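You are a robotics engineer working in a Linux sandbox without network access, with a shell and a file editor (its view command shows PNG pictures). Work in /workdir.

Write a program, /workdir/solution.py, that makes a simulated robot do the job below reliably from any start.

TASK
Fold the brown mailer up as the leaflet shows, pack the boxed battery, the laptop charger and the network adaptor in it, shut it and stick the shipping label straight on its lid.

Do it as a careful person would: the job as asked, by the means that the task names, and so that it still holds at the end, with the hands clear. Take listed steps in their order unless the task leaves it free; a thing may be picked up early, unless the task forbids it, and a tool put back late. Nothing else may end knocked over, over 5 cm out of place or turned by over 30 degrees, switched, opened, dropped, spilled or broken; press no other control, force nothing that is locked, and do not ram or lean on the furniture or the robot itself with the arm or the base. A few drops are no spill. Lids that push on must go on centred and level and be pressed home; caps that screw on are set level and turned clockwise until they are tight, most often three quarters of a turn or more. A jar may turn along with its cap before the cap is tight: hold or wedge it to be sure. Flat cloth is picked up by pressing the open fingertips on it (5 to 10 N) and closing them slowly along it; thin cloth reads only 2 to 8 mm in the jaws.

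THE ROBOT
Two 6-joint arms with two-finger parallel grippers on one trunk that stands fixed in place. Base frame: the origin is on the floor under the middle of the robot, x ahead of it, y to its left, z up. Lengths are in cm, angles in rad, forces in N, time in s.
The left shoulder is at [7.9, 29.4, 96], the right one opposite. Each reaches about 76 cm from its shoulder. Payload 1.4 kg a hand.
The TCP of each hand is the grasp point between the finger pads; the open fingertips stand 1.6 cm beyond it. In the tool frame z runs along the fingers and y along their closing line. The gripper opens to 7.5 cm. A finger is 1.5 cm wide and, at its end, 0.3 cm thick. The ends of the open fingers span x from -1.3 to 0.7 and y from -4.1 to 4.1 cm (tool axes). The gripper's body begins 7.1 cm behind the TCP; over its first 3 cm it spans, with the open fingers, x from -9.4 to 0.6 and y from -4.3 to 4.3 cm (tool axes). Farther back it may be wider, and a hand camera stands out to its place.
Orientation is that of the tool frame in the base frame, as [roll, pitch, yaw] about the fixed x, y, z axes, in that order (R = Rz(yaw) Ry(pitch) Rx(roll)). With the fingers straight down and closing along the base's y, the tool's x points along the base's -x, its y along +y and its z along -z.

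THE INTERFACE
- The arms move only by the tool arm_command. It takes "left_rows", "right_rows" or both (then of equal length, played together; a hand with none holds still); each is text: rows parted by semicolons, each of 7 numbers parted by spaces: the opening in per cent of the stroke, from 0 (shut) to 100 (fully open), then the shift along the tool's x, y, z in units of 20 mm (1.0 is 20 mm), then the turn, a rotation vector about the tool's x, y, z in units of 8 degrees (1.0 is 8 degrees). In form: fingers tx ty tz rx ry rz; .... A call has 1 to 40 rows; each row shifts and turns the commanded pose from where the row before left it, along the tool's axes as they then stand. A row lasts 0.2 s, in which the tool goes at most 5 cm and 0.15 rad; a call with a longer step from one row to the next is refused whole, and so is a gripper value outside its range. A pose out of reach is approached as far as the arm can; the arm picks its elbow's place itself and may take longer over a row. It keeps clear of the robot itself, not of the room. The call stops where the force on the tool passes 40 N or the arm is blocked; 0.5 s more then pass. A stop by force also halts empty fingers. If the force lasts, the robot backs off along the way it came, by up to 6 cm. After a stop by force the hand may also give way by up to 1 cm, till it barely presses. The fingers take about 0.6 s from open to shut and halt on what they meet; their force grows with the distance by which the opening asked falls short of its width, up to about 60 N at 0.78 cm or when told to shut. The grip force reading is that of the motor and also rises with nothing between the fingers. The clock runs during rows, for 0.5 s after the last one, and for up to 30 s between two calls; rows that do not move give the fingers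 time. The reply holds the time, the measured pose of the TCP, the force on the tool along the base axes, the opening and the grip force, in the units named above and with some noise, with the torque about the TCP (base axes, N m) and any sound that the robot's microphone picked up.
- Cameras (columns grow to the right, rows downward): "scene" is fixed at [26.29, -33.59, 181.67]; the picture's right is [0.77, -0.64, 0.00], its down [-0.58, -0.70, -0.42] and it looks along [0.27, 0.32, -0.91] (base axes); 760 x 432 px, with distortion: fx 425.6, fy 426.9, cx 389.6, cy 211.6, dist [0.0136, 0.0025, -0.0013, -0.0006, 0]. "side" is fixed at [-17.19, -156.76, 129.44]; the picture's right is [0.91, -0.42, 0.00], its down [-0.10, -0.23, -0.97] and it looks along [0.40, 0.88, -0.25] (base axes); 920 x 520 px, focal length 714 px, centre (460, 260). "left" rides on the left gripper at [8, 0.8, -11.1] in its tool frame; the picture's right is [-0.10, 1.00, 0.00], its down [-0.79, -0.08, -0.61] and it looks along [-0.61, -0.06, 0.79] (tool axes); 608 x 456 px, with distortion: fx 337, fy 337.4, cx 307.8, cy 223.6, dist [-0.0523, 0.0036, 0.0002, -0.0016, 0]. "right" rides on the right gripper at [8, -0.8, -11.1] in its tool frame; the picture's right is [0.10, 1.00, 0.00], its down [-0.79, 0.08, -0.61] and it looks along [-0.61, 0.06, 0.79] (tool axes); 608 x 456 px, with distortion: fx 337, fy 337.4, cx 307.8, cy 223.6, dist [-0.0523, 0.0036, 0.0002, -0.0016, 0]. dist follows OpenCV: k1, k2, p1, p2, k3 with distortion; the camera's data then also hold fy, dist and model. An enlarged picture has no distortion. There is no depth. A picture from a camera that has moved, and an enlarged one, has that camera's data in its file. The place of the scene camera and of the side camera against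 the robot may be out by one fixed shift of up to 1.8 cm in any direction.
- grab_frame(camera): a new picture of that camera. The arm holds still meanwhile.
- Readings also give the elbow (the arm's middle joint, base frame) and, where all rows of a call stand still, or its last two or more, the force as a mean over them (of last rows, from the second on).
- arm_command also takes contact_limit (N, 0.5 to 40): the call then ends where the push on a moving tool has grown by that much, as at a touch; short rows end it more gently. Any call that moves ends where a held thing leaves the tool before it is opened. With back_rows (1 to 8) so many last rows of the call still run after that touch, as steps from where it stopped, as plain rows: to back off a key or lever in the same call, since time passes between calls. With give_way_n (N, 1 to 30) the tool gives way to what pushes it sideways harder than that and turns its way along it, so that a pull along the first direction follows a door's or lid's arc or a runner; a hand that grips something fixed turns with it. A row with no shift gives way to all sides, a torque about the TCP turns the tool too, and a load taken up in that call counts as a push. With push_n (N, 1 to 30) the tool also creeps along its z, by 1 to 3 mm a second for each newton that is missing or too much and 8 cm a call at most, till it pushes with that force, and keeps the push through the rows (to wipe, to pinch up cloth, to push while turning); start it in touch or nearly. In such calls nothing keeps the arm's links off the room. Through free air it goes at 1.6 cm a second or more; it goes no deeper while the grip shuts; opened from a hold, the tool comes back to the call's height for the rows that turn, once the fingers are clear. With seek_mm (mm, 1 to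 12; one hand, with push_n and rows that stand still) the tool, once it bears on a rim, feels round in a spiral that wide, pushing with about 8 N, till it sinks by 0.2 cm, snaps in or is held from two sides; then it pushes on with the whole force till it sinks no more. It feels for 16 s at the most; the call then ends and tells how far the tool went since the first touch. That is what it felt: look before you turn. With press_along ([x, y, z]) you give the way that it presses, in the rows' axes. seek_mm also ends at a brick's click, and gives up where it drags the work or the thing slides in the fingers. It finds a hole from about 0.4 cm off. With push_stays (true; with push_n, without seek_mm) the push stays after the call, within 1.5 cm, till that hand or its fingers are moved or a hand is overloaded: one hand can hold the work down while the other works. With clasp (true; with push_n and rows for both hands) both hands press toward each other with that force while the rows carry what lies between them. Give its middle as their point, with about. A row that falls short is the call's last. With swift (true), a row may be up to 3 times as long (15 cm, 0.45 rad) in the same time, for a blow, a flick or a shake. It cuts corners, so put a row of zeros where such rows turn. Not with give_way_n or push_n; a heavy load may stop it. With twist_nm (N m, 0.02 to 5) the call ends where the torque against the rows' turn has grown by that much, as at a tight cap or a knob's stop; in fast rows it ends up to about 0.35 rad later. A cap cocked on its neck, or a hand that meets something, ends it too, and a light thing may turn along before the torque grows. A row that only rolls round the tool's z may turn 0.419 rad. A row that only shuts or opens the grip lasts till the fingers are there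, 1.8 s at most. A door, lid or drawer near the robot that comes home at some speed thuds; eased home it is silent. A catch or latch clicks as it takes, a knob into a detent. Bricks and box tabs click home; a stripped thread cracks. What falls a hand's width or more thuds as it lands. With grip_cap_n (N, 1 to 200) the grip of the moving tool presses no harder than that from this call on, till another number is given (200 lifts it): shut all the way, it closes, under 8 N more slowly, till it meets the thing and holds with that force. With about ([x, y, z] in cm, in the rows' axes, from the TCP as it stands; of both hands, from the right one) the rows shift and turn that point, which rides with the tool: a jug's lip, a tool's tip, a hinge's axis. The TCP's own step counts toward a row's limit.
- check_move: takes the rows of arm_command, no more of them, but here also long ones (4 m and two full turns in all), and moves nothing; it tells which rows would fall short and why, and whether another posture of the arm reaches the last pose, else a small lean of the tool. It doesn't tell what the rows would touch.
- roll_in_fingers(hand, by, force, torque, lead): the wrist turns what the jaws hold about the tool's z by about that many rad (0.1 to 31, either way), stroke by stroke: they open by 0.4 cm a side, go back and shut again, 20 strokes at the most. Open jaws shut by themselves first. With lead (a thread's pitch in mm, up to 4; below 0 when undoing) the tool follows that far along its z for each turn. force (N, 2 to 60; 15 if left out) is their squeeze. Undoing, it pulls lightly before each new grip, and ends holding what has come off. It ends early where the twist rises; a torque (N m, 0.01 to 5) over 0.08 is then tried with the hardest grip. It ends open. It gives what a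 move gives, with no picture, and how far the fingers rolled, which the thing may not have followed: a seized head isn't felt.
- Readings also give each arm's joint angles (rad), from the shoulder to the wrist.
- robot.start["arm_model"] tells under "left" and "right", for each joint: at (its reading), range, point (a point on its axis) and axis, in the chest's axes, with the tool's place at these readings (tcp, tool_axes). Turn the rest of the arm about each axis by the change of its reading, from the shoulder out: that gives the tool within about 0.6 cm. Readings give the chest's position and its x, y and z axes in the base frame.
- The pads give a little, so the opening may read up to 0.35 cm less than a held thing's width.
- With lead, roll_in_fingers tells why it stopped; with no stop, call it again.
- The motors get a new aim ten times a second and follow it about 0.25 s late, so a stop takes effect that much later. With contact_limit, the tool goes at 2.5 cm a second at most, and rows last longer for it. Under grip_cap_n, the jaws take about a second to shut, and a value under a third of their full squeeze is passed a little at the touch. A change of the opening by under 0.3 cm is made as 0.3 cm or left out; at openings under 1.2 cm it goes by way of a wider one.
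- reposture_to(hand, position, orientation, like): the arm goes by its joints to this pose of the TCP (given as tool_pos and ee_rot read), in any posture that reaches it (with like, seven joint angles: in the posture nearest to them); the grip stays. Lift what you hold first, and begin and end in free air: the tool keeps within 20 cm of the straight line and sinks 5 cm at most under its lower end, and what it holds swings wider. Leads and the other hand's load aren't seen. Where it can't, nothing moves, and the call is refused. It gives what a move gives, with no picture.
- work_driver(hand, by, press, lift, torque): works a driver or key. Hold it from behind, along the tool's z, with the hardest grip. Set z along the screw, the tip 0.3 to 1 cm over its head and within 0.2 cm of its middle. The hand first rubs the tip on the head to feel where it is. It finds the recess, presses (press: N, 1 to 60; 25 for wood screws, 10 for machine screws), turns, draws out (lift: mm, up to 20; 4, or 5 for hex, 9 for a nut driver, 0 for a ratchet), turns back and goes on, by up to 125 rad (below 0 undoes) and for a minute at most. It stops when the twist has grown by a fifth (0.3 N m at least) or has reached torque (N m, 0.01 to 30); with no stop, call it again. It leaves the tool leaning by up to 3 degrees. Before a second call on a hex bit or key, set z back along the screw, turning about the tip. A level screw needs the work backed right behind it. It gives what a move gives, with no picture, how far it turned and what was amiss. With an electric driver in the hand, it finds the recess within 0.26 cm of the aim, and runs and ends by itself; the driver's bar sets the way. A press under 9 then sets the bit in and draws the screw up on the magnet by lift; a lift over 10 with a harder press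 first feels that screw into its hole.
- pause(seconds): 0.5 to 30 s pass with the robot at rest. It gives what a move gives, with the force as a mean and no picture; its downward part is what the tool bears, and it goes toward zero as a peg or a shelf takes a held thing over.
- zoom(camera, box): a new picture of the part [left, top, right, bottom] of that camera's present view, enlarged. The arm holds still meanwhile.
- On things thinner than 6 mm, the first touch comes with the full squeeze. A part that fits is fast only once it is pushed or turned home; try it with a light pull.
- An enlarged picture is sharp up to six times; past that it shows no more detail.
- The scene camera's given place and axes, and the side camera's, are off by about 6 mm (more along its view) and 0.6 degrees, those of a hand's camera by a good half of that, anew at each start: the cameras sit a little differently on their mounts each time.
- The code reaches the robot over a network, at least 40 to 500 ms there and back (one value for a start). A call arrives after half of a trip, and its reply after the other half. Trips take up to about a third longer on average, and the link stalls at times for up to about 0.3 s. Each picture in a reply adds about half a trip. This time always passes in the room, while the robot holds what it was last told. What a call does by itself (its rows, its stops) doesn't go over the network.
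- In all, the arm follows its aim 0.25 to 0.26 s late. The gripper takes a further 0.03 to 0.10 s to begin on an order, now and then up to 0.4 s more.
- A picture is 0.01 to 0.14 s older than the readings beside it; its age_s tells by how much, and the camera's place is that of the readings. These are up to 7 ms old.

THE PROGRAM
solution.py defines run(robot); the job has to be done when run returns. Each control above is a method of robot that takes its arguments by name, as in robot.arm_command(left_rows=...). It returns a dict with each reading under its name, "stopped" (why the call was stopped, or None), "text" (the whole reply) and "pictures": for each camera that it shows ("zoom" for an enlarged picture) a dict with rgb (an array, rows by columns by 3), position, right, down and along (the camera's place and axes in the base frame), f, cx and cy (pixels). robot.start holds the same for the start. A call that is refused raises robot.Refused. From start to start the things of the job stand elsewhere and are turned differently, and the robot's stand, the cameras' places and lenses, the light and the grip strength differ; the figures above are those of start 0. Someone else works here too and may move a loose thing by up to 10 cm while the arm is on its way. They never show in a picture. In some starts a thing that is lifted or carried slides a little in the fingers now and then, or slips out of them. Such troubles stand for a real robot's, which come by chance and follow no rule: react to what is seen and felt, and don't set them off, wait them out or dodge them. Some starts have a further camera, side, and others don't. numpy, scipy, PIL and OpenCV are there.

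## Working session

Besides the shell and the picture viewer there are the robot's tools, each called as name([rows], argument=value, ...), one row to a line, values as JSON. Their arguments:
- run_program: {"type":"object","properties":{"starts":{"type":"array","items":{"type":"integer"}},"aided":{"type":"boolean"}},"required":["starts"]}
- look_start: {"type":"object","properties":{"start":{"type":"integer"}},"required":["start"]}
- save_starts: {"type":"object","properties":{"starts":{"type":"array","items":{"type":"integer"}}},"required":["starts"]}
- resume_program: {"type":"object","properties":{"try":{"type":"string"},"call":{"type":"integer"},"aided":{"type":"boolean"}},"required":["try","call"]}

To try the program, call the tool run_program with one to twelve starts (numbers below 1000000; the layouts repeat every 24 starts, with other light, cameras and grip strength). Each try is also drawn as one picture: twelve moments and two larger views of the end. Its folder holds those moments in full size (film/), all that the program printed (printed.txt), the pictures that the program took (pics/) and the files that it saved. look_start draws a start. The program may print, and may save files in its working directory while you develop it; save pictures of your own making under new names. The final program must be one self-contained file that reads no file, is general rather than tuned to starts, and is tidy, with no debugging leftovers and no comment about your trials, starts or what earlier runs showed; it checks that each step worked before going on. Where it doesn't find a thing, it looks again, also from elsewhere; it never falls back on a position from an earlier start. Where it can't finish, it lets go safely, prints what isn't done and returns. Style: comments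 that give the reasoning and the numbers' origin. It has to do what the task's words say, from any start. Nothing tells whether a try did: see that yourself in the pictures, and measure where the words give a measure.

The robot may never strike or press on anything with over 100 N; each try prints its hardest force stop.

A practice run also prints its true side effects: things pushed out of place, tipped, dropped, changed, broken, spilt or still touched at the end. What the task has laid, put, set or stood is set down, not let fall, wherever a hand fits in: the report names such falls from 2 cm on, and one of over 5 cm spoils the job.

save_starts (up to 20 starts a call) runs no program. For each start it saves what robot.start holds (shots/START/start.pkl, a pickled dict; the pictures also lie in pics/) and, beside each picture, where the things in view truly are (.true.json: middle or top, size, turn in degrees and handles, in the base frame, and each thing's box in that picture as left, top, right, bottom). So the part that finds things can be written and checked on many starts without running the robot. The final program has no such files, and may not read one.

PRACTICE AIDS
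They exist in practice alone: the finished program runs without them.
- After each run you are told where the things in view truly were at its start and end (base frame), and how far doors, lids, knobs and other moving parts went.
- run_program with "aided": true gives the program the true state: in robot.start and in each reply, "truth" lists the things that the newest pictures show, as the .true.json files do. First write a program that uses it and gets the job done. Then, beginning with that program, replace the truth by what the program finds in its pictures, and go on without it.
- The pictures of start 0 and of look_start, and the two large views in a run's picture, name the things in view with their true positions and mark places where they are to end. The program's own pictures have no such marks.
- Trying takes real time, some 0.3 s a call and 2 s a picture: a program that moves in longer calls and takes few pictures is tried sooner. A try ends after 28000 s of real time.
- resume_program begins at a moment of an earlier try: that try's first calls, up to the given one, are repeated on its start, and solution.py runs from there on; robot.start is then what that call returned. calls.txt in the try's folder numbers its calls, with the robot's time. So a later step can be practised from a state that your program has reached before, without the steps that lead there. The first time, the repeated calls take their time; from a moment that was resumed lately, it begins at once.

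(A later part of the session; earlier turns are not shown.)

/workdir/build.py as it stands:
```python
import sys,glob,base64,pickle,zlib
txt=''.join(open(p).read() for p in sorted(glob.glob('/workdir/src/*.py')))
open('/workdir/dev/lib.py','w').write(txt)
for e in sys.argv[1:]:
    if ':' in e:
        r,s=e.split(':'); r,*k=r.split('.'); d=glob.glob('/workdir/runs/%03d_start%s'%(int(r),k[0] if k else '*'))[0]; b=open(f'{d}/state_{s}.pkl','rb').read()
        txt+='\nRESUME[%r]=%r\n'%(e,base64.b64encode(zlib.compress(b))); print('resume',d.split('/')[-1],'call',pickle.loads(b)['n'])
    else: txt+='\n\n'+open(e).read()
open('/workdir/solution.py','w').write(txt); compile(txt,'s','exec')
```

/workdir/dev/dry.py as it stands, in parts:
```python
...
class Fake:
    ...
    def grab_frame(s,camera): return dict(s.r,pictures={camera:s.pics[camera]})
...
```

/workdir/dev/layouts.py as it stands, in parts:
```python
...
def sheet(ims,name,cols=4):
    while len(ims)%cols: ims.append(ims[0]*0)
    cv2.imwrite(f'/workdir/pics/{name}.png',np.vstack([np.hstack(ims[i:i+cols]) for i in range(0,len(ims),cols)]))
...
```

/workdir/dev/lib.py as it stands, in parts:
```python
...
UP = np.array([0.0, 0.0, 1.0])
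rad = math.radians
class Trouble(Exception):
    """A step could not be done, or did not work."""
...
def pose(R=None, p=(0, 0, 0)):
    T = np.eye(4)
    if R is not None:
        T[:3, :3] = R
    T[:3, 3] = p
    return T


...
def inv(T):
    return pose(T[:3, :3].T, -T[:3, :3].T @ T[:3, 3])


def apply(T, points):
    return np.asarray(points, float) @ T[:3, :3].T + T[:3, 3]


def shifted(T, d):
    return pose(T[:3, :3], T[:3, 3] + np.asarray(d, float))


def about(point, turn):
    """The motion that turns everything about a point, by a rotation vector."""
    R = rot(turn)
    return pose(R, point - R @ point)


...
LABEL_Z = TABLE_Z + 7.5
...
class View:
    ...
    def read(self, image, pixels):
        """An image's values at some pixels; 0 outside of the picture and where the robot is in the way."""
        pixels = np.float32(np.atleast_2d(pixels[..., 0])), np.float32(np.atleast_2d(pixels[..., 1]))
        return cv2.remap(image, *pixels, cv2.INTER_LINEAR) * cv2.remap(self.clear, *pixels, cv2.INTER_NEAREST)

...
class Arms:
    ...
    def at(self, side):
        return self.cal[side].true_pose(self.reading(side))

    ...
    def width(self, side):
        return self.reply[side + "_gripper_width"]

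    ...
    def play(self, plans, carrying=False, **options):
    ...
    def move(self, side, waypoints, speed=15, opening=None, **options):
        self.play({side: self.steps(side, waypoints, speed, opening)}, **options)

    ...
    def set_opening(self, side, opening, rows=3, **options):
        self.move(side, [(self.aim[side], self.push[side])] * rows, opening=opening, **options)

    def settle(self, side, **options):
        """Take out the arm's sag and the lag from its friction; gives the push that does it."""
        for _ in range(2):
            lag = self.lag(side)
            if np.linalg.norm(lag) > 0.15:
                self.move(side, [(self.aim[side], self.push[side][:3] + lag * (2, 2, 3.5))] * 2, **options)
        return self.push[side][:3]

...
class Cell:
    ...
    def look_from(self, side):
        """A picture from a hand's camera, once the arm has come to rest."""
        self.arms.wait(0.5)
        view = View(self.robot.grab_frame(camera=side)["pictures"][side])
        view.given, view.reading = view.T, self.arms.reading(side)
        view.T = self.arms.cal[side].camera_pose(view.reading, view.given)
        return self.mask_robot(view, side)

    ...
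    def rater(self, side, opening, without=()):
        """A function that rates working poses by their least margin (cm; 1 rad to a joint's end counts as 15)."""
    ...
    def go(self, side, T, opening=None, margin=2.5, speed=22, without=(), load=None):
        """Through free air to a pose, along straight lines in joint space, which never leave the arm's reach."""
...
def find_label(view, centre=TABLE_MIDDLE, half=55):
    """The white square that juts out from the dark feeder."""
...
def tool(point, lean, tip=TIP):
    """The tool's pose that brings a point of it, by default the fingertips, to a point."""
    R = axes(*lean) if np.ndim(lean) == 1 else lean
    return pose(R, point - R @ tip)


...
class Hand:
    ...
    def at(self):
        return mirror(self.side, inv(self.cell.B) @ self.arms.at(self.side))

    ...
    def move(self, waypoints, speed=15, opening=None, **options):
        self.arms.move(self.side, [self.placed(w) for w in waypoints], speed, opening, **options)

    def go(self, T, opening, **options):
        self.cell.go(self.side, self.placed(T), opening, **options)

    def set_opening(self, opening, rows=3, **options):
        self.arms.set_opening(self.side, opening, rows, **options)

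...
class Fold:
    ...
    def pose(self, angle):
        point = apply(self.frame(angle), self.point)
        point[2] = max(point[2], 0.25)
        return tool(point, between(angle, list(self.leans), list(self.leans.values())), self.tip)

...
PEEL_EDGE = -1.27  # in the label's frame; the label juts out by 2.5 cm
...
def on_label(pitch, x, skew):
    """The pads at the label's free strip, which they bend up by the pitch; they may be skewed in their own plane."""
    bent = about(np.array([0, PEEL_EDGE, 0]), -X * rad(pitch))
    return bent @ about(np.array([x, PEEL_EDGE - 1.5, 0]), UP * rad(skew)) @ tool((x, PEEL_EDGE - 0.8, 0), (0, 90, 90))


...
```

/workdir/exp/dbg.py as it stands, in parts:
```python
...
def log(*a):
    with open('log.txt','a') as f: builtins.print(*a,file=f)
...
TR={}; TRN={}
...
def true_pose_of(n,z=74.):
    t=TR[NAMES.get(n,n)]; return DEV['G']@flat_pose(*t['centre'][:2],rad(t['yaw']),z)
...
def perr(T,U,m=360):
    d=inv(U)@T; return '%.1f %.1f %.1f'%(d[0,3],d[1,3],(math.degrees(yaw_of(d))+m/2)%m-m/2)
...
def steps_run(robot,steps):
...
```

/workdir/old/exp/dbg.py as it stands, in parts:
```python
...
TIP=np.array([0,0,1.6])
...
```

```bash
cd /workdir; for d in $(ls -d runs/07[0-9]_* runs/08[0-2]_*); do if grep -q "strip(" $d/solution.py; then echo "## $d"; grep -v '^$' $d/log.txt | grep -v tight | sed 's/array//g; s/  */ /g' | cut -c1-120 | tail -9; fi; done | head -110
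```

```text
## runs/070_start4
 pull [58.4, -30.1, 81.9] -102.0 0 [7.6, 7.6, 0.0] [81.5, 82.4] [0.1 0. 0.4]
(0, -13, -6) r t=18 [-0.2 -2.8 -0. ] err [-0.2 -0.5 -0.3] F [ 0.8 -7.7 -7.6] | 45.3 2.2 74.1 -81.0 0 | 
 pull [58.4, -30.1, 81.9] -102.0 0 [7.6, 7.6, 0.0] [81.5, 82.3] [0.1 0. 0.4]
(0, -18, -10) r t=21 [-0.2 -2.9 -0.2] err [-0.2 -0.6 -0.5] F [ 1. -12.7 -11.3] | 45.3 2.2 74.1 -81.0 0 | 
 pull [58.4, -30.1, 81.9] -102.0 0 [7.6, 7.6, 0.0] [81.5, 82.3] [0.1 0. 0.4]
(0, -24, -14) r t=24 [-0.2 -3. -0.5] err [-0.2 -0.8 -0.8] F [ 1.1 -18.7 -14.8] | 45.3 2.2 74.1 -81.0 0 | 
 pull [58.4, -30.1, 81.9] -102.0 0 [7.6, 7.6, 0.0] [81.5, 82.3] [0.1 0. 0.4]
up r t=27 [-0.3 -2.7 0.9] err [-0.2 0.3 -1.5] F [ -0.3 -11.9 7. ] | 45.3 2.2 74.1 -81.0 0 | 
 up [58.1, -30.0, 82.0] -100.0 0 [7.6, 7.6, 0.0] [81.5, 82.6] [ 0.1 -0.3 0.5]
## runs/071_start4
!! hands 1.4
15 r t=701 [ 0.1 -1.5 2. ] err [0.1 0.1 1. ] F [-0.5 2.2 9.8] | 41.7 1.1 74.1 -95.0 0 | 
 pull [47.6, -26.2, 82.7] -113.0 0 [7.6, 7.6, 0.0] [81.5, 84.0] [0. 0. 1.2]
!! hands 1.4
20 r t=704 [ 0. -1.4 2.3] err [0. 0.2 1.4] F [-0.4 2.7 13. ] | 41.7 1.1 74.1 -95.0 0 | 
 pull [47.6, -26.2, 82.8] -113.0 0 [7.6, 7.6, 0.0] [81.5, 84.0] [0. 0. 1.3]
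!! hands 1.4
25 r t=707 [ 0. -0.8 3.3] err [0. 0.8 2.4] F [-0.6 2.8 14.6] | 41.7 1.1 74.1 -95.0 0 | 
 pull [48.2, -26.5, 83.5] -113.0 5 [7.6, 7.6, 0.0] [82.0, 85.0] [0. 0.7 2. ]
## runs/072_start4
 shut [58.4, -30.1, 82.1] -102.0 0 [7.6, 7.6, 0.0] [81.5, 82.7] [0.1 0. 0.6]
2 r t=12 [ 0.1 -2.1 0.8] err [ 0.1 -0.8 -1.4] F [0.3 1.6 0.3] | 45.3 2.2 74.1 -81.0 0 | 
 up [58.4, -30.1, 82.1] -102.0 0 [7.6, 7.6, 0.0] [81.5, 82.7] [0.1 0. 0.6]
3 r t=13 [ 0.1 -2.1 1. ] err [ 0.1 -1.2 -2.2] F [0.3 1.8 1. ] | 45.3 2.2 74.1 -81.0 0 | 
 up [58.4, -30.1, 82.1] -102.0 0 [7.6, 7.6, 0.0] [81.5, 82.8] [0.1 0. 0.6]
4 r t=16 [ 0.6 -2.1 0.8] err [-3.4 -0.5 -1. ] F [ 4.7 3.9 -0.6] | 45.3 2.2 74.1 -81.0 0 | 
 side [58.2, -32.6, 82.2] -104.0 6 [7.6, 7.6, 0.0] [81.4, 83.0] [2.6 0.3 0.7]
-4 r t=20 [-3.8 -1.6 2. ] err [ 0.2 -0.1 0.2] F [ 0.1 1.2 -0.9] | 45.3 2.2 74.1 -81.0 0 | 
 side [59.7, -26.9, 83.2] -107.0 10 [7.6, 7.6, 0.0] [82.4, 84.0] [-3.3 0.6 1.7]
## runs/073_start4
at r t=7 [-0. -2.4 0.5] err [-0. -0.3 0. ] F [ 0.3 3.5 -1.7] | 45.3 2.2 74.1 -81.0 0 | 
shutw0.03 g48 r t=9 [-0.1 -2.4 1. ] err [-0.1 -0.3 0.5] F [ 0.3 7. -4.3] | 45.3 2.2 74.1 -81.0 0 | 
pressed r t=10 [-0. -2.5 1. ] err [-0. -0.3 0.5] F [ 0.3 7.2 -4.4] | 45.3 2.2 74.1 -81.0 0 | 
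5 r t=11 [-0.1 -2.4 1.2] err [-0.1 -0.2 0.7] F [-0.2 8.2 -1.2] | 45.3 2.2 74.1 -81.0 0 | 
 [58.4, -30.1, 82.2] -102.0 0 [81.5, 82.8]
10 r t=13 [-0.2 -2.3 1.2] err [-0.1 -0.1 0.7] F [-0.5 7.8 -0.9] | 45.3 2.2 74.1 -81.0 0 | 
 [59.0, -30.2, 82.6] -100.0 13 [81.5, 83.7]
15 r t=14 [-0.6 -0.5 4. ] err [-0.5 1.6 3.5] F [-0.2 0.9 -0.1] | 45.3 2.2 74.1 -81.0 0 | 
 [60.4, -29.8, 84.1] -94.0 24 [82.3, 85.8]
## runs/074_start4
1 r t=704 [3.4 2.1 8.7] err [ 0.2 -0. -0.2] F [-0.4 0.1 0.2] | 37.7 3.6 74.1 -114.0 0 | llw=89 l=89 rlw=89
 1 [11.8 5.6 7.9] -128.0 2 [7.7 8. ]
!! hands 1.4
2 r t=706 [3.5 1. 8.6] err [ 0.2 -0.1 -0.5] F [-0.1 -0.3 0.9] | 37.7 3.6 74.1 -114.0 0 | llw=89 l=89 rlw=89
 2 [11.8 5.6 7.9] -128.0 2 [7.7 8. ]
4 r t=707 [ 3.6 -1. 9. ] err [ 0.4 -0.1 -0.8] F [ 0.3 -1.1 1.7] | 37.7 3.6 74.1 -114.0 0 | llw=89 l=89 rlw=89
 4 [11.8 5.6 7.9] -128.0 2 [7.7 8. ]
6 r t=709 [ 3.6 -3. 9.7] err [ 0.3 -0.1 -0.6] F [-0.1 -0.4 1.2] | 37.7 3.6 74.1 -114.0 0 | llw=89 l=89 rlw=89
 6 [11.8 5.6 7.9] -128.0 2 [7.7 8. ]
## runs/075_start4
roll 4 [ 0.5 -2.1 1.1] [ 1. 0. -1.] F [-0.7 4.9 1.9] M [-56. 33. -49.] w0.03 g48 [58.4, -30.0, 82.3] -102.0 0 [81.5, 83.
roll 8 [ 0.5 -2.1 1.2] [ 0. 2. -2.] F [-1.2 5. 2.6] M [-89. 63. -84.] w0.03 g50 [58.4, -30.0, 82.3] -102.0 0 [81.5, 83.1
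roll 12 [ 0.5 -2.1 1.2] [ 0. 4. -4.] F [-0. 3.2 2.4] M [-53. 94. -65.] w0.12 g52 [58.4, -30.0, 82.3] -102.0 0 [81.5, 83.
roll 16 [ 0.5 -2.1 1.2] [ 0. 6. -5.] F [0. 3.5 3.3] M [-88. 111. -76.] w0.21 g52 [58.4, -30.0, 82.3] -102.0 0 [81.5, 83.
roll 20 [ 0.4 -2. 1.3] [ 1. 9. -7.] F [-0. 4. 3.8] M [-118. 120. -84.] w0.36 g52 [58.4, -30.0, 82.4] -102.0 0 [81.5, 83.
roll 0 [ 0.4 -2.1 1.1] [ 0. -0. -0.] F [ 0.8 1.9 -0.7] M [86. 2. 20.] w0.00 g48 [58.4, -30.0, 82.3] -102.0 0 [81.5, 83.1
roll -8 [ 0.4 -2.1 1.1] [ 1. -2. 1.] F [ 2. 2.6 -0.2] M [ 84. -53. 90.] w0.03 g50 [58.4, -30.0, 82.2] -102.0 0 [81.5, 83
roll -16 [ 0.6 -2. 1.2] [ 2. -7. 5.] F [-0.1 3.9 0.7] M [ 34. -104. 52.] w0.18 g52 [58.5, -30.3, 82.3] -100.0 1 [81.5, 8
roll -24 [ 0.6 -1.8 1.5] [ 2. -13. 9.] F [0.9 2.8 0.1] M [ 69. -103. 80.] w0.30 g52 [58.8, -30.3, 82.5] -98.0 4 [81.6, 8
## runs/076_start4
 later [-0.6 -2.5 1.2] [ 1. -1. -1.] F [ 0.8 2.5 -1.4] M [-11. 7. 9.] w0.03 g48 [58.4, -30.1, 82.3] -102.0 0 [81.5, 83.1
(-4, 0, 4) [-1.1 -2.5 1.4] [ 1. -1. -0.] F [-2.2 8.9 -1.6] M [-8. 12. 19.] w0.03 g49 [58.4, -30.1, 82.3] -102.0 0 [81.5,
 later [-1.1 -2.5 1.3] [ 1. -1. -0.] F [-2.3 8.8 -1.4] M [-14. 12. 16.] w0.03 g49 [58.4, -30.1, 82.3] -102.0 0 [81.5, 83
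(-8, 0, 4) [-1.3 -2.5 1.3] [ 1. -0. 0.] F [-6. 8.3 -1.4] M [-4. 13. 19.] w0.03 g49 [58.4, -30.1, 82.3] -102.0 0 [81.5, 8
 later [-1.3 -2.5 1.3] [ 1. -0. 0.] F [-6.1 8.5 -1.3] M [-10. 12. 15.] w0.03 g49 [58.4, -30.1, 82.3] -102.0 0 [81.5, 83.
(4, 0, 4) [-0.5 -2.4 1.4] [ 1. -1. -1.] F [ 4.4 8. -1.7] M [5. 3. 6.] w0.03 g48 [58.4, -30.1, 82.3] -102.0 0 [81.5, 83.1
 later [-0.5 -2.4 1.3] [ 1. -1. -1.] F [ 4.1 7.9 -1.7] M [ 9. -1. 3.] w0.03 g49 [58.4, -30.1, 82.3] -102.0 0 [81.5, 83.0
(8, 0, 4) [-0.2 -2.4 1.3] [ 1. -1. -1.] F [ 7.4 7.9 -1.2] M [-9. -5. -8.] w0.03 g49 [58.4, -30.1, 82.3] -102.0 0 [81.5, 
 later [-0.2 -2.4 1.3] [ 1. -1. -1.] F [ 7.7 7.7 -1.3] M [-2. -3. -3.] w0.03 g49 [58.4, -30.1, 82.3] -102.0 0 [81.5, 83.
## runs/077_start4
 choose left [((60, 10, -150), 0.8, 'table@0')]
!! hands 1.9
 l t=693 [-4.9 4.7 -0.1] err [0. 0. 0.] F [0. 0. 0.] stopped in row 14 (left hand): the arm was blocked (hand on somethi
 held [47.6, -25.9, 82.1] -104.0 0 [7.6, 7.6, 0.0] [81.5, 82.6] [-0.1 -0.1 0.6]
== peel
!! hands 1.9
(0, 0, 15) [-0.1 -2. 1.4] F [ 1.7 3.6 14.5] M [-80. 23. 21.] w0.03 g52 [47.9, -26.0, 82.4] -104.0 2 [81.7, 83.0] None
!! hands 1.9
(0, 0, 22) [-0.4 -1.1 3. ] F [ 0.9 -1. 19.3] M [-72. 32. -7.] w0.03 g52 [48.9, -26.2, 83.5] -104.0 10 [82.6, 84.5] None
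## runs/078_start4
12 [-0.8 -2.1 1.1] [ 2. 2. 10.] F [2.8 3. 5. ] M [-81. -14. 92.] w0.06 g50 [58.4, -30.1, 82.2] -102.0 0 [81.5, 83.0]
15 [-0.8 -2.1 1.1] [ 1. 3. 13.] F [2. 3. 4.5] M [-66. -32. 79.] w0.06 g51 [58.4, -30.1, 82.2] -102.0 0 [81.5, 83.0]
18 [-0.9 -2.1 1.1] [ 1. 3. 16.] F [2.4 2.6 5.2] M [-79. -36. 89.] w0.09 g52 [58.4, -30.1, 82.2] -102.0 0 [81.5, 83.0]
21 [-0.9 -2.1 1.1] [ 1. 3. 19.] F [2.4 2.8 4.4] M [-60. -39. 92.] w0.12 g52 [58.4, -30.1, 82.2] -102.0 0 [81.5, 83.0]
0 [-0.8 -2.2 1.1] [ 1. -0. 1.] F [-2.5 6.7 -0.1] M [-25. -39. -73.] w0.03 g49 [58.4, -30.1, 82.3] -102.0 0 [81.5, 83.0]
-6 [-0.6 -2.2 1.2] [-0. -2. -5.] F [-2.5 5.5 -1.1] M [ 19. -19. -87.] w0.03 g49 [58.4, -30.1, 82.3] -102.0 0 [81.5, 83.1
-12 [-0.5 -2.2 1.2] [ -0. -3. -10.] F [-4. 7.7 -0.8] M [ -43. -28. -152.] w0.06 g50 [58.4, -30.1, 82.3] -102.0 0 [81.5, 
-18 [-0.4 -2.3 1.2] [ -1. -4. -16.] F [-3.5 7.3 -0.9] M [ -37. -26. -154.] w0.12 g52 [58.4, -30.1, 82.3] -102.0 0 [81.5,
later [-0.4 -2.3 1.2] [ -1. -4. -16.] F [-3.1 6.9 -0.9] M [ -28. -20. -142.] w0.12 g52 [58.4, -30.1, 82.3] -102.0 0 [81.
## runs/079_start4
at 0.1 [-0.1 -1.4 0.2] F [ 0.4 1.1 -1.8] M [35. -5. 9.] w2.22 g0 [58.4, -30.0, 81.5] -102.0 0 [81.5, 81.6]
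shut [-0.1 -1.4 0.4] F [ 1.4 0.9 -1.7] M [31. 12. 36.] w0.03 g51 [58.4, -30.1, 82.1] -102.0 0 [81.5, 82.7]
(0, 0, 5) [-0.1 -1.3 0.6] F [1. 1.7 3. ] M [23. 9. 25.] w0.03 g51 [58.4, -30.1, 82.1] -102.0 0 [81.5, 82.7]
(0, 0, 10) [-0.1 -1.3 0.8] F [0.9 2.2 7.1] M [33. 8. 20.] w0.03 g50 [58.4, -30.1, 82.1] -102.0 0 [81.5, 82.7]
(0, -8, 6) [-0.3 -1.5 0.5] F [ 1.8 -4.5 3.3] M [16. 16. 31.] w0.03 g51 [58.4, -30.1, 82.1] -102.0 0 [81.5, 82.7]
off [ 0.1 -5.8 1.9] F [-0.1 -2.3 2.9] M [-43. 11. -2.] w2.22 g0 [58.4, -30.0, 81.5] -102.0 0 [81.5, 81.6]
at -0.3 [ 0. -1.3 -0.2] F [ 0.3 3.1 -2.1] M [26. -7. 8.] w2.22 g0 [58.1, -30.2, 82.3] -104.0 39 [79.4, 85.3]
shut [-0.1 -1. 0.5] F [ 1.1 3.2 -2.4] M [11. 6. 24.] w0.00 g48 [58.8, -30.3, 82.0] -105.0 1 [81.3, 82.7]
(0, 0, 5) [-0.5 0.5 3.8] F [ 0.3 1.2 -0.5] M [17. -3. 3.] w0.00 g48 [60.3, -30.2, 84.4] -106.0 14 [83.1, 85.8]
## runs/080_start4
(0, -20, -26)stopped in row 13 (right hand): the arm was blocke [-0.1 -3.8 0.5] F [0. 0. 0.] M [0. 0. 0.] w0.03 g50 [56.
(0, -27, -24)stopped in row 13 (right hand): the arm was blocke [-0. -4.3 0.6] F [0. 0. 0.] M [0. 0. 0.] w0.03 g50 [56.1
(0, 0, -20)stopped in row 8 (right hand): the force on the to [-0. -4.2 0.7] F [0. 0. 0.] M [0. 0. 0.] w0.03 g49 [56.1, 
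(0, 16, -20)stopped in row 9 (right hand): the force on the to [-0. -4.2 0.7] F [0. 0. 0.] M [0. 0. 0.] w0.03 g49 [56.1,
(0, 24, -22)stopped in row 10 (right hand): the force on the t [-0. -4.2 0.7] F [0. 0. 0.] M [0. 0. 0.] w0.03 g48 [56.1,
(0, 0, -20)stopped in row 9 (right hand): the force on the to [-0. -4.3 0.6] F [0. 0. 0.] M [0. 0. 0.] w0.03 g49 [56.1, 
(15, 0, -22)stopped in row 11 (right hand): the force on the t [ 0. -4.2 0.6] F [0. 0. 0.] M [0. 0. 0.] w0.03 g49 [56.1,
(-15, 0, -22)stopped in row 11 (right hand): the force on the t [-0.2 -4.3 0.6] F [0. 0. 0.] M [0. 0. 0.] w0.03 g49 [56.
(0, 0, 4)stopped in row 6 (right hand): the force on the to [-0. -4.2 0.7] F [0. 0. 0.] M [0. 0. 0.] w0.03 g49 [56.1, -2
```

```bash
cd /workdir; cat > exp/l.py <<'E'
def pinch_pose(pitch,x,depth,skew):
    bent=about(np.array([0,PEEL_EDGE,0]),-X*rad(pitch)); y=-3.8+depth
    return bent@about(np.array([x,y,0]),UP*rad(skew))@tool((x,y,0),(0,90,90))
def lab():
    t=TR['shipping label']; return '%s y%.0f t%.0f %s'%(t['centre'],t['yaw'],t['tilt'],t['foot_top_z'])
def d_lab(c):
    arms=c.arms; L=true_pose_of('label',LABEL_Z); c.label=L
    c.go('right',L@on_label(30,0,0)@pose(p=(2,0,-7)),45)
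    v=c.look_from('right'); seen=find_label(v,L[:2,3],2); log(perr(seen,L),lab()); L=seen
    for x,d,skew in CONF:
        T=L@pinch_pose(30,x,d,skew)
        arms.move('right',[T@pose(p=-UP*2.5),T],5,45); push=arms.settle('right'); t0=apply(inv(L)@arms.at('right'),TIP)
        arms.set_opening('right',0,5,grip_cap_n=200); t1=apply(inv(L)@arms.at('right'),TIP)
        arms.move('right',[(T,push+UP*4)]*4,5); c.robot.grab_frame(camera='right')
        log(x,d,skew,t0,t1,apply(inv(L)@arms.at('right'),TIP),arms.width('right'),lab())
        if TR['shipping label']['tilt']>3: break
        arms.move('right',[(T,push)]*2); arms.move('right',[(T,push)]*3,opening=45); arms.move('right',[T@pose(p=-UP*2.5)],5)
CONF=[(-2.6,1.5,0),(3.0,1.3,20),(0.4,0.7,0),(0.0,0.7,20)]
def run(robot): steps_run(robot,[('cal',d_cal),('lab',d_lab)])
E
python3 build.py exp/dbg.py exp/trk.py exp/l.py 94.12:cal
```

```text
resume 094_start12 call 74
```

resume_program(try="094_start12", call=74, aided=true)

```text
start 12: the program ran to its end; ended at 176 s after 40 calls; force stops 0; side effects: none; picture: runs/095_start12/film.png
truly, at the start (base frame, cm): brown mailer middle [52.2, 8.5, 74.1], turned 109.0 degrees; boxed battery middle [66.7, 27.1, 74.8], turned -3.0 degrees; brown mailer inside top [51.8, 8.4, 74.3], turned 109.0 degrees; laptop charger middle [49.6, 35.5, 75.1], turned 153.0 degrees; network adaptor middle [38.6, -50.2, 74.8], turned 136.0 degrees; shipping label middle [66.3, -35.6, 81.5], turned -115.0 degrees; brown mailer right lid wing middle [32.4, 14.2, 74.1], turned to 0.0 degrees (shut 90.0, open 0.0); brown mailer right back ear middle [40.3, 17.2, 74.1], turned to 0.0 degrees (shut 90.0, open 0.0); brown mailer right outer wall middle [47.6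, 21.7, 74.1], turned to -0.0 degrees (shut 90.0, open 0.0); brown mailer right wall top middle [46.3, 25.5, 74.1], turned to 0.0 degrees (shut 90.0, open 0.0); brown mailer right inner wall middle [45.0, 29.2, 74.1], turned to 0.0 degrees (shut 90.0, open 0.0); brown mailer lid middle [36.2, 2.9, 74.1], turned to -0.0 degrees (shut 90.0, open 0.0); brown mailer back wall middle [44.1, 5.7, 74.1], turned to -0.0 degrees (shut 90.0, open 0.0); brown mailer tuck flap middle [28.7, 0.3, 74.1], turned to -0.0 degrees (shut 90.0, open 0.0); brown mailer right front ear middle [56.1, 22.8, 74.1], turned to -0.0 degrees (shut 90.0, open 0.0); brown mailer front wall middle [60.3, 11.4, 74.1], turned to -0.0 degrees (shut 90.0, open 0.0)
truly, at the end (base frame, cm): brown mailer middle [52.2, 8.5, 74.1], turned 109.0 degrees; boxed battery middle [66.7, 27.1, 74.8], turned -3.0 degrees; brown mailer inside top [51.8, 8.4, 74.3], turned 109.0 degrees; laptop charger middle [49.6, 35.5, 75.1], turned 153.0 degrees; network adaptor middle [38.6, -50.2, 74.8], turned 136.0 degrees; shipping label middle [66.4, -35.7, 81.5], turned -115.0 degrees; label feeder middle [70.5, -37.5, 77.7], turned -115.0 degrees; brown mailer right lid wing middle [32.4, 14.2, 74.1], turned to 0.0 degrees (shut 90.0, open 0.0); brown mailer left inner wall middle [59.5, -12.1, 74.1], turned to 0.0 degrees (shut 90.0, open 0.0); brown mailer right back ear middle [40.3, 17.2, 74.1], turned to 0.0 degrees (shut 90.0, open 0.0); brown mailer left wall top middle [58.2, -8.4, 74.1], turned to 0.0 degrees (shut 90.0, open 0.0); brown mailer lid middle [36.2, 2.9, 74.1], turned to -0.0 degrees (shut 90.0, open 0.0); brown mailer tuck flap middle [28.7, 0.3, 74.1], turned to -0.0 degrees (shut 90.0, open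 0.0); brown mailer right wall top middle [46.3, 25.5, 74.1], turned to 0.0 degrees (shut 90.0, open 0.0); brown mailer right outer wall middle [47.6, 21.7, 74.1], turned to -0.0 degrees (shut 90.0, open 0.0); brown mailer right inner wall middle [45.0, 29.2, 74.1], turned to 0.0 degrees (shut 90.0, open 0.0)
truly, parts that move: brown mailer right lid wing turns from 90 (shut) to 0 (open) degrees: 0 at the start, 0 to 0 on the way, 0 at the end; brown mailer right back ear turns from 90 (shut) to 0 (open) degrees: 0 at the start, 0 to 0 on the way, 0 at the end; brown mailer right outer wall turns from 90 (shut) to 0 (open) degrees: -0 at the start, -0 to -0 on the way, -0 at the end; brown mailer right wall top turns from 90 (shut) to 0 (open) degrees: 0 at the start, 0 to 0 on the way, 0 at the end; brown mailer right inner wall turns from 90 (shut) to 0 (open) degrees: 0 at the start, 0 to 0 on the way, 0 at the end; brown mailer lid turns from 90 (shut) to 0 (open) degrees: -0 at the start, -0 to -0 on the way, -0 at the end; brown mailer back wall turns from 90 (shut) to 0 (open) degrees: -0 at the start, -0 to -0 on the way, -0 at the end; brown mailer tuck flap turns from 90 (shut) to 0 (open) degrees: -0 at the start, -0 to -0 on the way, -0 at the end
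```

```bash
cd /workdir; dev/log 200
```

```text
## 095_start12
0.1 -0.1 -0.4 [66.3, -35.6, 81.5] y-115 t0 [81.5, 81.6]
-2.6 1.5 0 [-2.6 -2.2 0.6] [-2.6 -2.5 0.7] [-2.6 -2.4 0.9] 0.0 [66.3, -35.6, 82.2] y-115 t0 [81.5, 82.9]
3.0 1.3 20 [2.7 -1.7 1.9] [2.8 -2.6 1] [2.8 -2.6 1.2] 0.0 [66.5, -35.7, 82.2] y-115 t0 [81.5, 82.9]
0.4 0.7 0 [0.2 -2.8 1.1] [0.2 -2.9 1.1] [0.1 -2.8 1.2] 0.01 [66.4, -35.7, 82.2] y-115 t0 [81.4, 82.9]
0.0 0.7 20 [0.1 -3 1] [-0 -3 1.1] [0 -2.8 1.3] 0.0 [66.4, -35.7, 82.2] y-115 t0 [81.4, 82.9]
== lab n114 t176 p5 cpu0 52.1 8.6 109 
```

```bash
cd /workdir; python3 - <<'E'
s=open('exp/l.py').read()
a=s.index('def d_lab'); 
s=s[:a]+'''def d_lab(c):
    arms=c.arms; L=true_pose_of('label',LABEL_Z); c.label=L
    rate=c.rater('right',36,['label'])
    log([(p,round(rate([L@pinch_pose(p,0,2,0)]),1)) for p in (0,5,10,15,20,30)])
    c.go('right',L@on_label(30,0,0)@pose(p=(2,0,-7)),45)
    v=c.look_from('right'); seen=find_label(v,L[:2,3],2); log(perr(seen,L),lab()); L=seen
    T=L@pinch_pose(3,0.3,2.1,0)
    arms.move('right',[T@pose(p=-UP*4),T],5,30); push=arms.settle('right'); t0=apply(inv(L)@arms.at('right'),TIP)
    arms.set_opening('right',0,5,grip_cap_n=200); t1=apply(inv(L)@arms.at('right'),TIP); log(t0,t1)
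    for F in ((0,-3,0),(0,-8,0),(0,-8,5),(0,0,8)):
        arms.move('right',[(T,push+L[:3,:3]@F)]*5,5); c.robot.grab_frame(camera='right')
        log(F,apply(inv(L)@arms.at('right'),TIP),arms.width('right'),lab()); log(arms.reply['text'][:0])
    log(arms.reply['text'])
def run(robot): steps_run(robot,[('cal',d_cal),('lab',d_lab)])
'''
open('exp/l.py','w').write(s)
E
python3 build.py exp/dbg.py exp/trk.py exp/l.py 94.12:cal
```

```text
resume 094_start12 call 74
```

resume_program(try="094_start12", call=74, aided=true)

```text
start 12: the program ran to its end; ended at 143 s after 16 calls; force stops 0; side effects: sp label is still touched; picture: runs/096_start12/film.png
truly, at the start (base frame, cm): brown mailer middle [52.2, 8.5, 74.1], turned 109.0 degrees; boxed battery middle [66.7, 27.1, 74.8], turned -3.0 degrees; brown mailer inside top [51.8, 8.4, 74.3], turned 109.0 degrees; laptop charger middle [49.6, 35.5, 75.1], turned 153.0 degrees; network adaptor middle [38.6, -50.2, 74.8], turned 136.0 degrees; shipping label middle [66.3, -35.6, 81.5], turned -115.0 degrees; brown mailer right lid wing middle [32.4, 14.2, 74.1], turned to 0.0 degrees (shut 90.0, open 0.0); brown mailer right back ear middle [40.3, 17.2, 74.1], turned to 0.0 degrees (shut 90.0, open 0.0); brown mailer right outer wall middle [47.6, 21.7, 74.1], turned to -0.0 degrees (shut 90.0, open 0.0); brown mailer right wall top middle [46.3, 25.5, 74.1], turned to 0.0 degrees (shut 90.0, open 0.0); brown mailer right inner wall middle [45.0, 29.2, 74.1], turned to 0.0 degrees (shut 90.0, open 0.0); brown mailer lid middle [36.2, 2.9, 74.1], turned to -0.0 degrees (shut 90.0, open 0.0); brown mailer back wall middle [44.1, 5.7, 74.1], turned to -0.0 degrees (shut 90.0, open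 0.0); brown mailer tuck flap middle [28.7, 0.3, 74.1], turned to -0.0 degrees (shut 90.0, open 0.0); brown mailer right front ear middle [56.1, 22.8, 74.1], turned to -0.0 degrees (shut 90.0, open 0.0); brown mailer front wall middle [60.3, 11.4, 74.1], turned to -0.0 degrees (shut 90.0, open 0.0)
truly, at the end (base frame, cm): brown mailer middle [52.2, 8.5, 74.1], turned 109.0 degrees; boxed battery middle [66.7, 27.1, 74.8], turned -3.0 degrees; brown mailer inside top [51.8, 8.4, 74.3], turned 109.0 degrees; laptop charger middle [49.6, 35.5, 75.1], turned 153.0 degrees; network adaptor middle [38.6, -50.2, 74.8], turned 136.0 degrees; shipping label middle [66.3, -35.5, 81.6], turned -115.0 degrees; label feeder middle [70.4, -37.5, 77.7], turned -115.0 degrees; brown mailer left inner wall middle [59.5, -12.1, 74.1], turned to 0.0 degrees (shut 90.0, open 0.0); brown mailer right lid wing middle [32.4, 14.2, 74.1], turned to 0.0 degrees (shut 90.0, open 0.0); brown mailer right back ear middle [40.3, 17.2, 74.1], turned to 0.0 degrees (shut 90.0, open 0.0); brown mailer left wall top middle [58.2, -8.4, 74.1], turned to 0.0 degrees (shut 90.0, open 0.0); brown mailer lid middle [36.2, 2.9, 74.1], turned to -0.0 degrees (shut 90.0, open 0.0); brown mailer tuck flap middle [28.7, 0.3, 74.1], turned to -0.0 degrees (shut 90.0, open 0.0); brown mailer right wall top middle [46.3, 25.5, 74.1], turned to 0.0 degrees (shut 90.0, open 0.0); brown mailer right outer wall middle [47.6, 21.7, 74.1], turned to -0.0 degrees (shut 90.0, open 0.0); brown mailer right inner wall middle [45.0, 29.2, 74.1], turned to 0.0 degrees (shut 90.0, open 0.0)
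truly, parts that move: brown mailer right lid wing turns from 90 (shut) to 0 (open) degrees: 0 at the start, 0 to 0 on the way, 0 at the end; brown mailer right back ear turns from 90 (shut) to 0 (open) degrees: 0 at the start, 0 to 0 on the way, 0 at the end; brown mailer right outer wall turns from 90 (shut) to 0 (open) degrees: -0 at the start, -0 to -0 on the way, -0 at the end; brown mailer right wall top turns from 90 (shut) to 0 (open) degrees: 0 at the start, 0 to 0 on the way, 0 at the end; brown mailer right inner wall turns from 90 (shut) to 0 (open) degrees: 0 at the start, 0 to 0 on the way, 0 at the end; brown mailer lid turns from 90 (shut) to 0 (open) degrees: -0 at the start, -0 to -0 on the way, -0 at the end; brown mailer back wall turns from 90 (shut) to 0 (open) degrees: -0 at the start, -0 to -0 on the way, -0 at the end; brown mailer tuck flap turns from 90 (shut) to 0 (open) degrees: -0 at the start, -0 to -0 on the way, -0 at the end
```

```bash
cd /workdir; dev/log 300 | head -40
```

```text
## 096_start12
[(0, np.float64(1.3)), (5, np.float64(1.7)), (10, np.float64(2.1)), (15, np.float64(2.5)), (20, np.float64(2.9)), (30, np.float64(3.5))]
0.1 -0.1 -0.3 [66.3, -35.6, 81.5] y-115 t0 [81.5, 81.6]
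[0.2 -1.7 0.4] [0.2 -1.7 0.1]
(0, -3, 0) [0 -1.8 0] 0.02 [66.3, -35.6, 81.6] y-115 t0 [81.5, 81.7]
(0, -8, 0) [0 -1.8 -0] 0.02 [66.3, -35.6, 81.6] y-115 t0 [81.5, 81.7]
(0, -8, 5) [-0 -1.8 0.2] 0.02 [66.3, -35.6, 81.6] y-115 t0 [81.5, 81.7]
(0, 0, 8) [0.2 -1.6 0.5] 0.02 [66.3, -35.5, 81.6] y-115 t0 [81.5, 81.7]
clock: 141.5
left_tool_pos: [27.28, 18.1, 97.22]
left_ee_rot: [-3.128, 0.203, -3.102]
left_contact_force: [-1.3, -0.2, -0.7]
left_mean force: [-1.14, 0.89, -0.59]
left_ft_torque: [-0.04, 0.0, -0.02]
left_gripper_width: 0.0
left_grip_force: 33.7
left_joint angles: [0.482, -0.131, 0.0, 1.962, 1.129, 1.658, 0.513]
left_elbow: [4.7, 30.7, 122.21]
right_tool_pos: [62.72, -34.11, 82.75]
right_ee_rot: [-1.588, 0.033, -2.024]
right_contact_force: [-0.1, 0.9, -5.6]
right_mean force: [-0.04, 0.79, -6.66]
right_ft_torque: [0.02, 0.17, 0.08]
right_gripper_width: 0.02
right_grip_force: 53.0
right_joint angles: [0.162, 1.173, 0.0, 1.778, -1.358, 2.187, -1.525]
right_elbow: [32.01, -25.8, 106.21]
right joints allow a turn about the tool's z of: [1.571, -0.349]
chest position: [0.02, -0.01, 96.0]
chest axes: [[1.0, 0.0, -0.0001], [0.0, 1.0, 0.0001], [0.0001, -0.0001, 1.0]]
== lab n90 t143 p5 cpu0 52.1 8.6 109 
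```

```bash
cd /workdir; python3 - <<'E'
s=open('exp/l.py').read()
a=s.index('def d_lab'); 
s=s[:a]+'''class Done(Exception): pass
def d_lab(c):
    arms=c.arms; L=true_pose_of('label',LABEL_Z); c.label=L
    c.go('right',L@on_label(30,0,0)@pose(p=(2,0,-7)),45)
    v=c.look_from('right'); L=find_label(v,L[:2,3],2); V=lambda *f:L[:3,:3]@np.array(f,float)
    def rep(tag):
        c.robot.grab_frame(camera='right'); log(tag,apply(inv(L)@arms.at('right'),TIP),arms.width('right'),lab())
        if TR['shipping label']['tilt']>3 or abs(TR['shipping label']['yaw']+115)>3: raise Trouble('free')
    def come(x,d,p=15,skew=0):
        T=L@pinch_pose(p,x,d,skew); arms.move('right',[T@pose(p=-UP*3),T],5,30); return T,arms.settle('right')
    def leave(T,push):
        arms.move('right',[(T,push)]*2); arms.move('right',[(T,push)]*3,opening=30); arms.move('right',[T@pose(p=-UP*3)],5); rep('  off')
    for test in TESTS:
        if test in('up','back'):
            T,push=come(0.2,2.1); F=V(0,0,8) if test=='up' else V(0,-4,2)
            arms.move('right',[(T,push+F*k/5,0) for k in range(1,6)]+[(T,push+F,0)]*2,5,0,grip_cap_n=200); rep(test)
        if test=='cap':
            T,push=come(0.2,2.1); arms.set_opening('right',0,5,grip_cap_n=200)
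            for cap in (8,3,200,1,200):
                arms.move('right',[(T,push+V(0,0,3))]*5,5,0,grip_cap_n=cap); rep(cap)
        if test=='shake':
            T,push=come(0.2,2.1); arms.set_opening('right',0,5,grip_cap_n=200)
            for d in ((1,0,0),(0,1,0),(0,0,1)):
                arms.play({'right':[(shifted(T,V(*d)*s),np.r_[push+V(0,0,3),0,0,0],0) for s in (1.5,-1.5)*3+(0,)]}); rep(d)
        if test=='slide':
            T,push=come(-1.5,1.2); arms.set_opening('right',0,8,grip_cap_n=2)
            for x in (-.5,.5,1.5,2.5,3.5):
                T=L@pinch_pose(15,x,1.2,0); arms.move('right',[(T,push+V(0,0,2))]*2,2); rep(x)
        leave(T,push)
TESTS=['up','back','cap','shake','slide']
def run(robot): steps_run(robot,[('cal',d_cal),('lab',d_lab)])
'''
open('exp/l.py','w').write(s)
E
python3 build.py exp/dbg.py exp/trk.py exp/l.py 94.12:cal
```

```text
resume 094_start12 call 74
```

resume_program(try="094_start12", call=74, aided=true)

```text
start 12: the program ran to its end; ended at 198 s after 69 calls; force stops 0; side effects: none; picture: runs/097_start12/film.png
truly, at the start (base frame, cm): brown mailer middle [52.2, 8.5, 74.1], turned 109.0 degrees; boxed battery middle [66.7, 27.1, 74.8], turned -3.0 degrees; brown mailer inside top [51.8, 8.4, 74.3], turned 109.0 degrees; laptop charger middle [49.6, 35.5, 75.1], turned 153.0 degrees; network adaptor middle [38.6, -50.2, 74.8], turned 136.0 degrees; shipping label middle [66.3, -35.6, 81.5], turned -115.0 degrees; brown mailer right lid wing middle [32.4, 14.2, 74.1], turned to 0.0 degrees (shut 90.0, open 0.0); brown mailer right back ear middle [40.3, 17.2, 74.1], turned to 0.0 degrees (shut 90.0, open 0.0); brown mailer right outer wall middle [47.6, 21.7, 74.1], turned to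 -0.0 degrees (shut 90.0, open 0.0); brown mailer right wall top middle [46.3, 25.5, 74.1], turned to 0.0 degrees (shut 90.0, open 0.0); brown mailer right inner wall middle [45.0, 29.2, 74.1], turned to 0.0 degrees (shut 90.0, open 0.0); brown mailer lid middle [36.2, 2.9, 74.1], turned to -0.0 degrees (shut 90.0, open 0.0); brown mailer back wall middle [44.1, 5.7, 74.1], turned to -0.0 degrees (shut 90.0, open 0.0); brown mailer tuck flap middle [28.7, 0.3, 74.1], turned to -0.0 degrees (shut 90.0, open 0.0); brown mailer right front ear middle [56.1, 22.8, 74.1], turned to -0.0 degrees (shut 90.0, open 0.0); brown mailer front wall middle [60.3, 11.4, 74.1], turned to -0.0 degrees (shut 90.0, open 0.0)
truly, at the end (base frame, cm): brown mailer middle [52.2, 8.5, 74.1], turned 109.0 degrees; boxed battery middle [66.7, 27.1, 74.8], turned -3.0 degrees; brown mailer inside top [51.8, 8.4, 74.3], turned 109.0 degrees; laptop charger middle [49.6, 35.5, 75.1], turned 153.0 degrees; network adaptor middle [38.6, -50.2, 74.8], turned 136.0 degrees; shipping label middle [65.9, -35.6, 81.5], turned -112.0 degrees; label feeder middle [70.0, -37.3, 77.7], turned -112.0 degrees; brown mailer right lid wing middle [32.4, 14.2, 74.1], turned to 0.0 degrees (shut 90.0, open 0.0); brown mailer left inner wall middle [59.5, -12.1, 74.1], turned to 0.0 degrees (shut 90.0, open 0.0); brown mailer right back ear middle [40.3, 17.2, 74.1], turned to 0.0 degrees (shut 90.0, open 0.0); brown mailer left wall top middle [58.2, -8.4, 74.1], turned to 0.0 degrees (shut 90.0, open 0.0); brown mailer lid middle [36.2, 2.9, 74.1], turned to -0.0 degrees (shut 90.0, open 0.0); brown mailer tuck flap middle [28.7, 0.3, 74.1], turned to -0.0 degrees (shut 90.0, open 0.0); brown mailer right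 wall top middle [46.3, 25.5, 74.1], turned to 0.0 degrees (shut 90.0, open 0.0); brown mailer right outer wall middle [47.6, 21.7, 74.1], turned to -0.0 degrees (shut 90.0, open 0.0); brown mailer right inner wall middle [45.0, 29.2, 74.1], turned to 0.0 degrees (shut 90.0, open 0.0)
truly, parts that move: brown mailer right lid wing turns from 90 (shut) to 0 (open) degrees: 0 at the start, 0 to 0 on the way, 0 at the end; brown mailer right back ear turns from 90 (shut) to 0 (open) degrees: 0 at the start, 0 to 0 on the way, 0 at the end; brown mailer right outer wall turns from 90 (shut) to 0 (open) degrees: -0 at the start, -0 to -0 on the way, -0 at the end; brown mailer right wall top turns from 90 (shut) to 0 (open) degrees: 0 at the start, 0 to 0 on the way, 0 at the end; brown mailer right inner wall turns from 90 (shut) to 0 (open) degrees: 0 at the start, 0 to 0 on the way, 0 at the end; brown mailer lid turns from 90 (shut) to 0 (open) degrees: -0 at the start, -0 to -0 on the way, -0 at the end; brown mailer back wall turns from 90 (shut) to 0 (open) degrees: -0 at the start, -0 to -0 on the way, -0 at the end; brown mailer tuck flap turns from 90 (shut) to 0 (open) degrees: -0 at the start, -0 to -0 on the way, -0 at the end
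```

```bash
cd /workdir; dev/log 300 | head -40
```

```text
## 097_start12
up [0.1 -1.6 0.5] 0.02 [66.3, -35.6, 81.9] y-115 t0 [81.5, 82.3]
 off [0.3 -4.6 0.2] 2.22 [66.3, -35.6, 81.5] y-115 t0 [81.5, 81.6]
back [0 -1.9 0.2] 0.02 [66.3, -35.6, 81.9] y-115 t0 [81.5, 82.3]
 off [0.3 -4.6 0.5] 2.22 [66.3, -35.6, 81.5] y-115 t0 [81.5, 81.6]
8 [0.1 -1.7 0.3] 0.02 [66.3, -35.6, 81.9] y-115 t0 [81.5, 82.3]
3 [0.1 -1.7 0.3] 0.02 [66.3, -35.6, 81.9] y-115 t0 [81.5, 82.3]
200 [0.1 -1.7 0.3] 0.02 [66.3, -35.6, 81.9] y-115 t0 [81.5, 82.3]
1 [0.1 -1.7 0.3] 0.02 [66.3, -35.6, 81.9] y-115 t0 [81.5, 82.3]
200 [0.1 -1.7 0.3] 0.02 [66.3, -35.6, 81.9] y-115 t0 [81.5, 82.3]
 off [0.4 -4.7 0.4] 2.22 [66.3, -35.6, 81.5] y-115 t0 [81.5, 81.6]
(1, 0, 0) [0.2 -1.8 0.3] 0.03 [66.3, -35.6, 81.9] y-115 t0 [81.5, 82.3]
(0, 1, 0) [0.4 -2 0.2] 0.03 [66.0, -35.5, 81.9] y-113 t0 [81.5, 82.3]
(0, 0, 1) [0.4 -2 0.3] 0.03 [66.0, -35.5, 81.9] y-113 t0 [81.5, 82.2]
 off [0.4 -4.6 0.5] 2.22 [66.0, -35.5, 81.5] y-113 t0 [81.4, 81.6]
-0.5 [-1.3 -2.9 -0.3] 0.0 [66.0, -35.5, 81.2] y-113 t0 [80.7, 81.6]
0.5 [-1.3 -3 -0.2] 0.0 [66.0, -35.5, 81.2] y-113 t0 [80.8, 81.6]
1.5 [-1.2 -3 -0.2] 0.0 [66.0, -35.5, 81.2] y-113 t0 [80.9, 81.6]
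2.5 [-1.2 -3 -0.2] 0.0 [66.0, -35.5, 81.2] y-113 t0 [80.9, 81.6]
3.5 [-1.2 -3 -0.2] 0.0 [66.0, -35.5, 81.2] y-113 t0 [80.9, 81.6]
 off [3.2 -5.9 0.4] 2.2 [65.9, -35.6, 81.5] y-112 t0 [81.5, 81.6]
== lab n143 t198 p21 cpu1 52.1 8.6 109 
```

```bash
cd /workdir; ls runs/097_start12/pics | head -30; ls pics | head -40; ls runs/088_start4/pics runs/079_start4/pics
```

```text
096_right.json
096_right.png
102_right.json
102_right.png
107_right.json
107_right.png
110_right.json
110_right.png
115_right.json
115_right.png
120_right.json
120_right.png
123_right.json
123_right.png
125_right.json
125_right.png
127_right.json
127_right.png
129_right.json
129_right.png
134_right.json
134_right.png
141_right.json
141_right.png
143_right.json
143_right.png
145_right.json
145_right.png
149_right.json
149_right.png
cal.png
hand.png
lay.png
leaf.png
rect.png
scenes0.png
scenes1.png
sheet.png
tops0.png
tops1.png
runs/079_start4/pics:
000_left.json
000_left.png
000_right.json
000_right.png
000_scene.json
000_scene.png
000_side.json
000_side.png
001_scene.json
001_scene.png
005_zoom.json
005_zoom.png
007_zoom.json
007_zoom.png
009_zoom.json
009_zoom.png
012_zoom.json
012_zoom.png
014_zoom.json
014_zoom.png
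019_zoom.json
019_zoom.png
023_zoom.json
023_zoom.png
025_zoom.json
025_zoom.png
027_zoom.json
027_zoom.png
030_zoom.json
030_zoom.png
032_zoom.json
032_zoom.png
037_zoom.json
037_zoom.png
041_zoom.json
041_zoom.png
043_zoom.json
043_zoom.png
045_zoom.json
045_zoom.png

runs/088_start4/pics:
000_left.json
000_left.png
000_right.json
000_right.png
000_scene.json
000_scene.png
000_side.json
000_side.png
001_scene.json
001_scene.png
002_zoom.json
002_zoom.png
015_zoom.json
015_zoom.png
```

```bash
cd /workdir; python3 - <<'E'
from PIL import Image
a=[Image.open('runs/097_start12/pics/096_right.png').resize((456,342)),Image.open('runs/097_start12/pics/141_right.png').resize((456,342))]
b=[Image.open('runs/079_start4/pics/%s_zoom.png'%n).convert('RGB') for n in ('014','019','023','025')]
W=Image.new('RGB',(1368,342*2),'white')
for i,x in enumerate(a+b): W.paste(x.resize((456,342)),(i%3*456,i//3*342))
W.save('pics/sheet.png')
E
cat runs/079_start4/calls.txt | cut -c1-110 | sed -n 8,28p
```

```text
8 10.8 s zoom
9 12.3 s arm_command
10 12.4 s zoom
11 14.4 s arm_command
12 14.5 s zoom
13 16.0 s arm_command
14 17.5 s arm_command
15 19.5 s arm_command
16 19.6 s zoom
17 22.4 s arm_command
18 24.4 s arm_command
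19 24.6 s zoom
20 26.5 s arm_command
21 26.6 s zoom
22 28.1 s arm_command
23 28.3 s zoom
24 29.8 s arm_command
25 29.9 s zoom
26 31.9 s arm_command
27 32.0 s zoom
28 33.5 s arm_command
```

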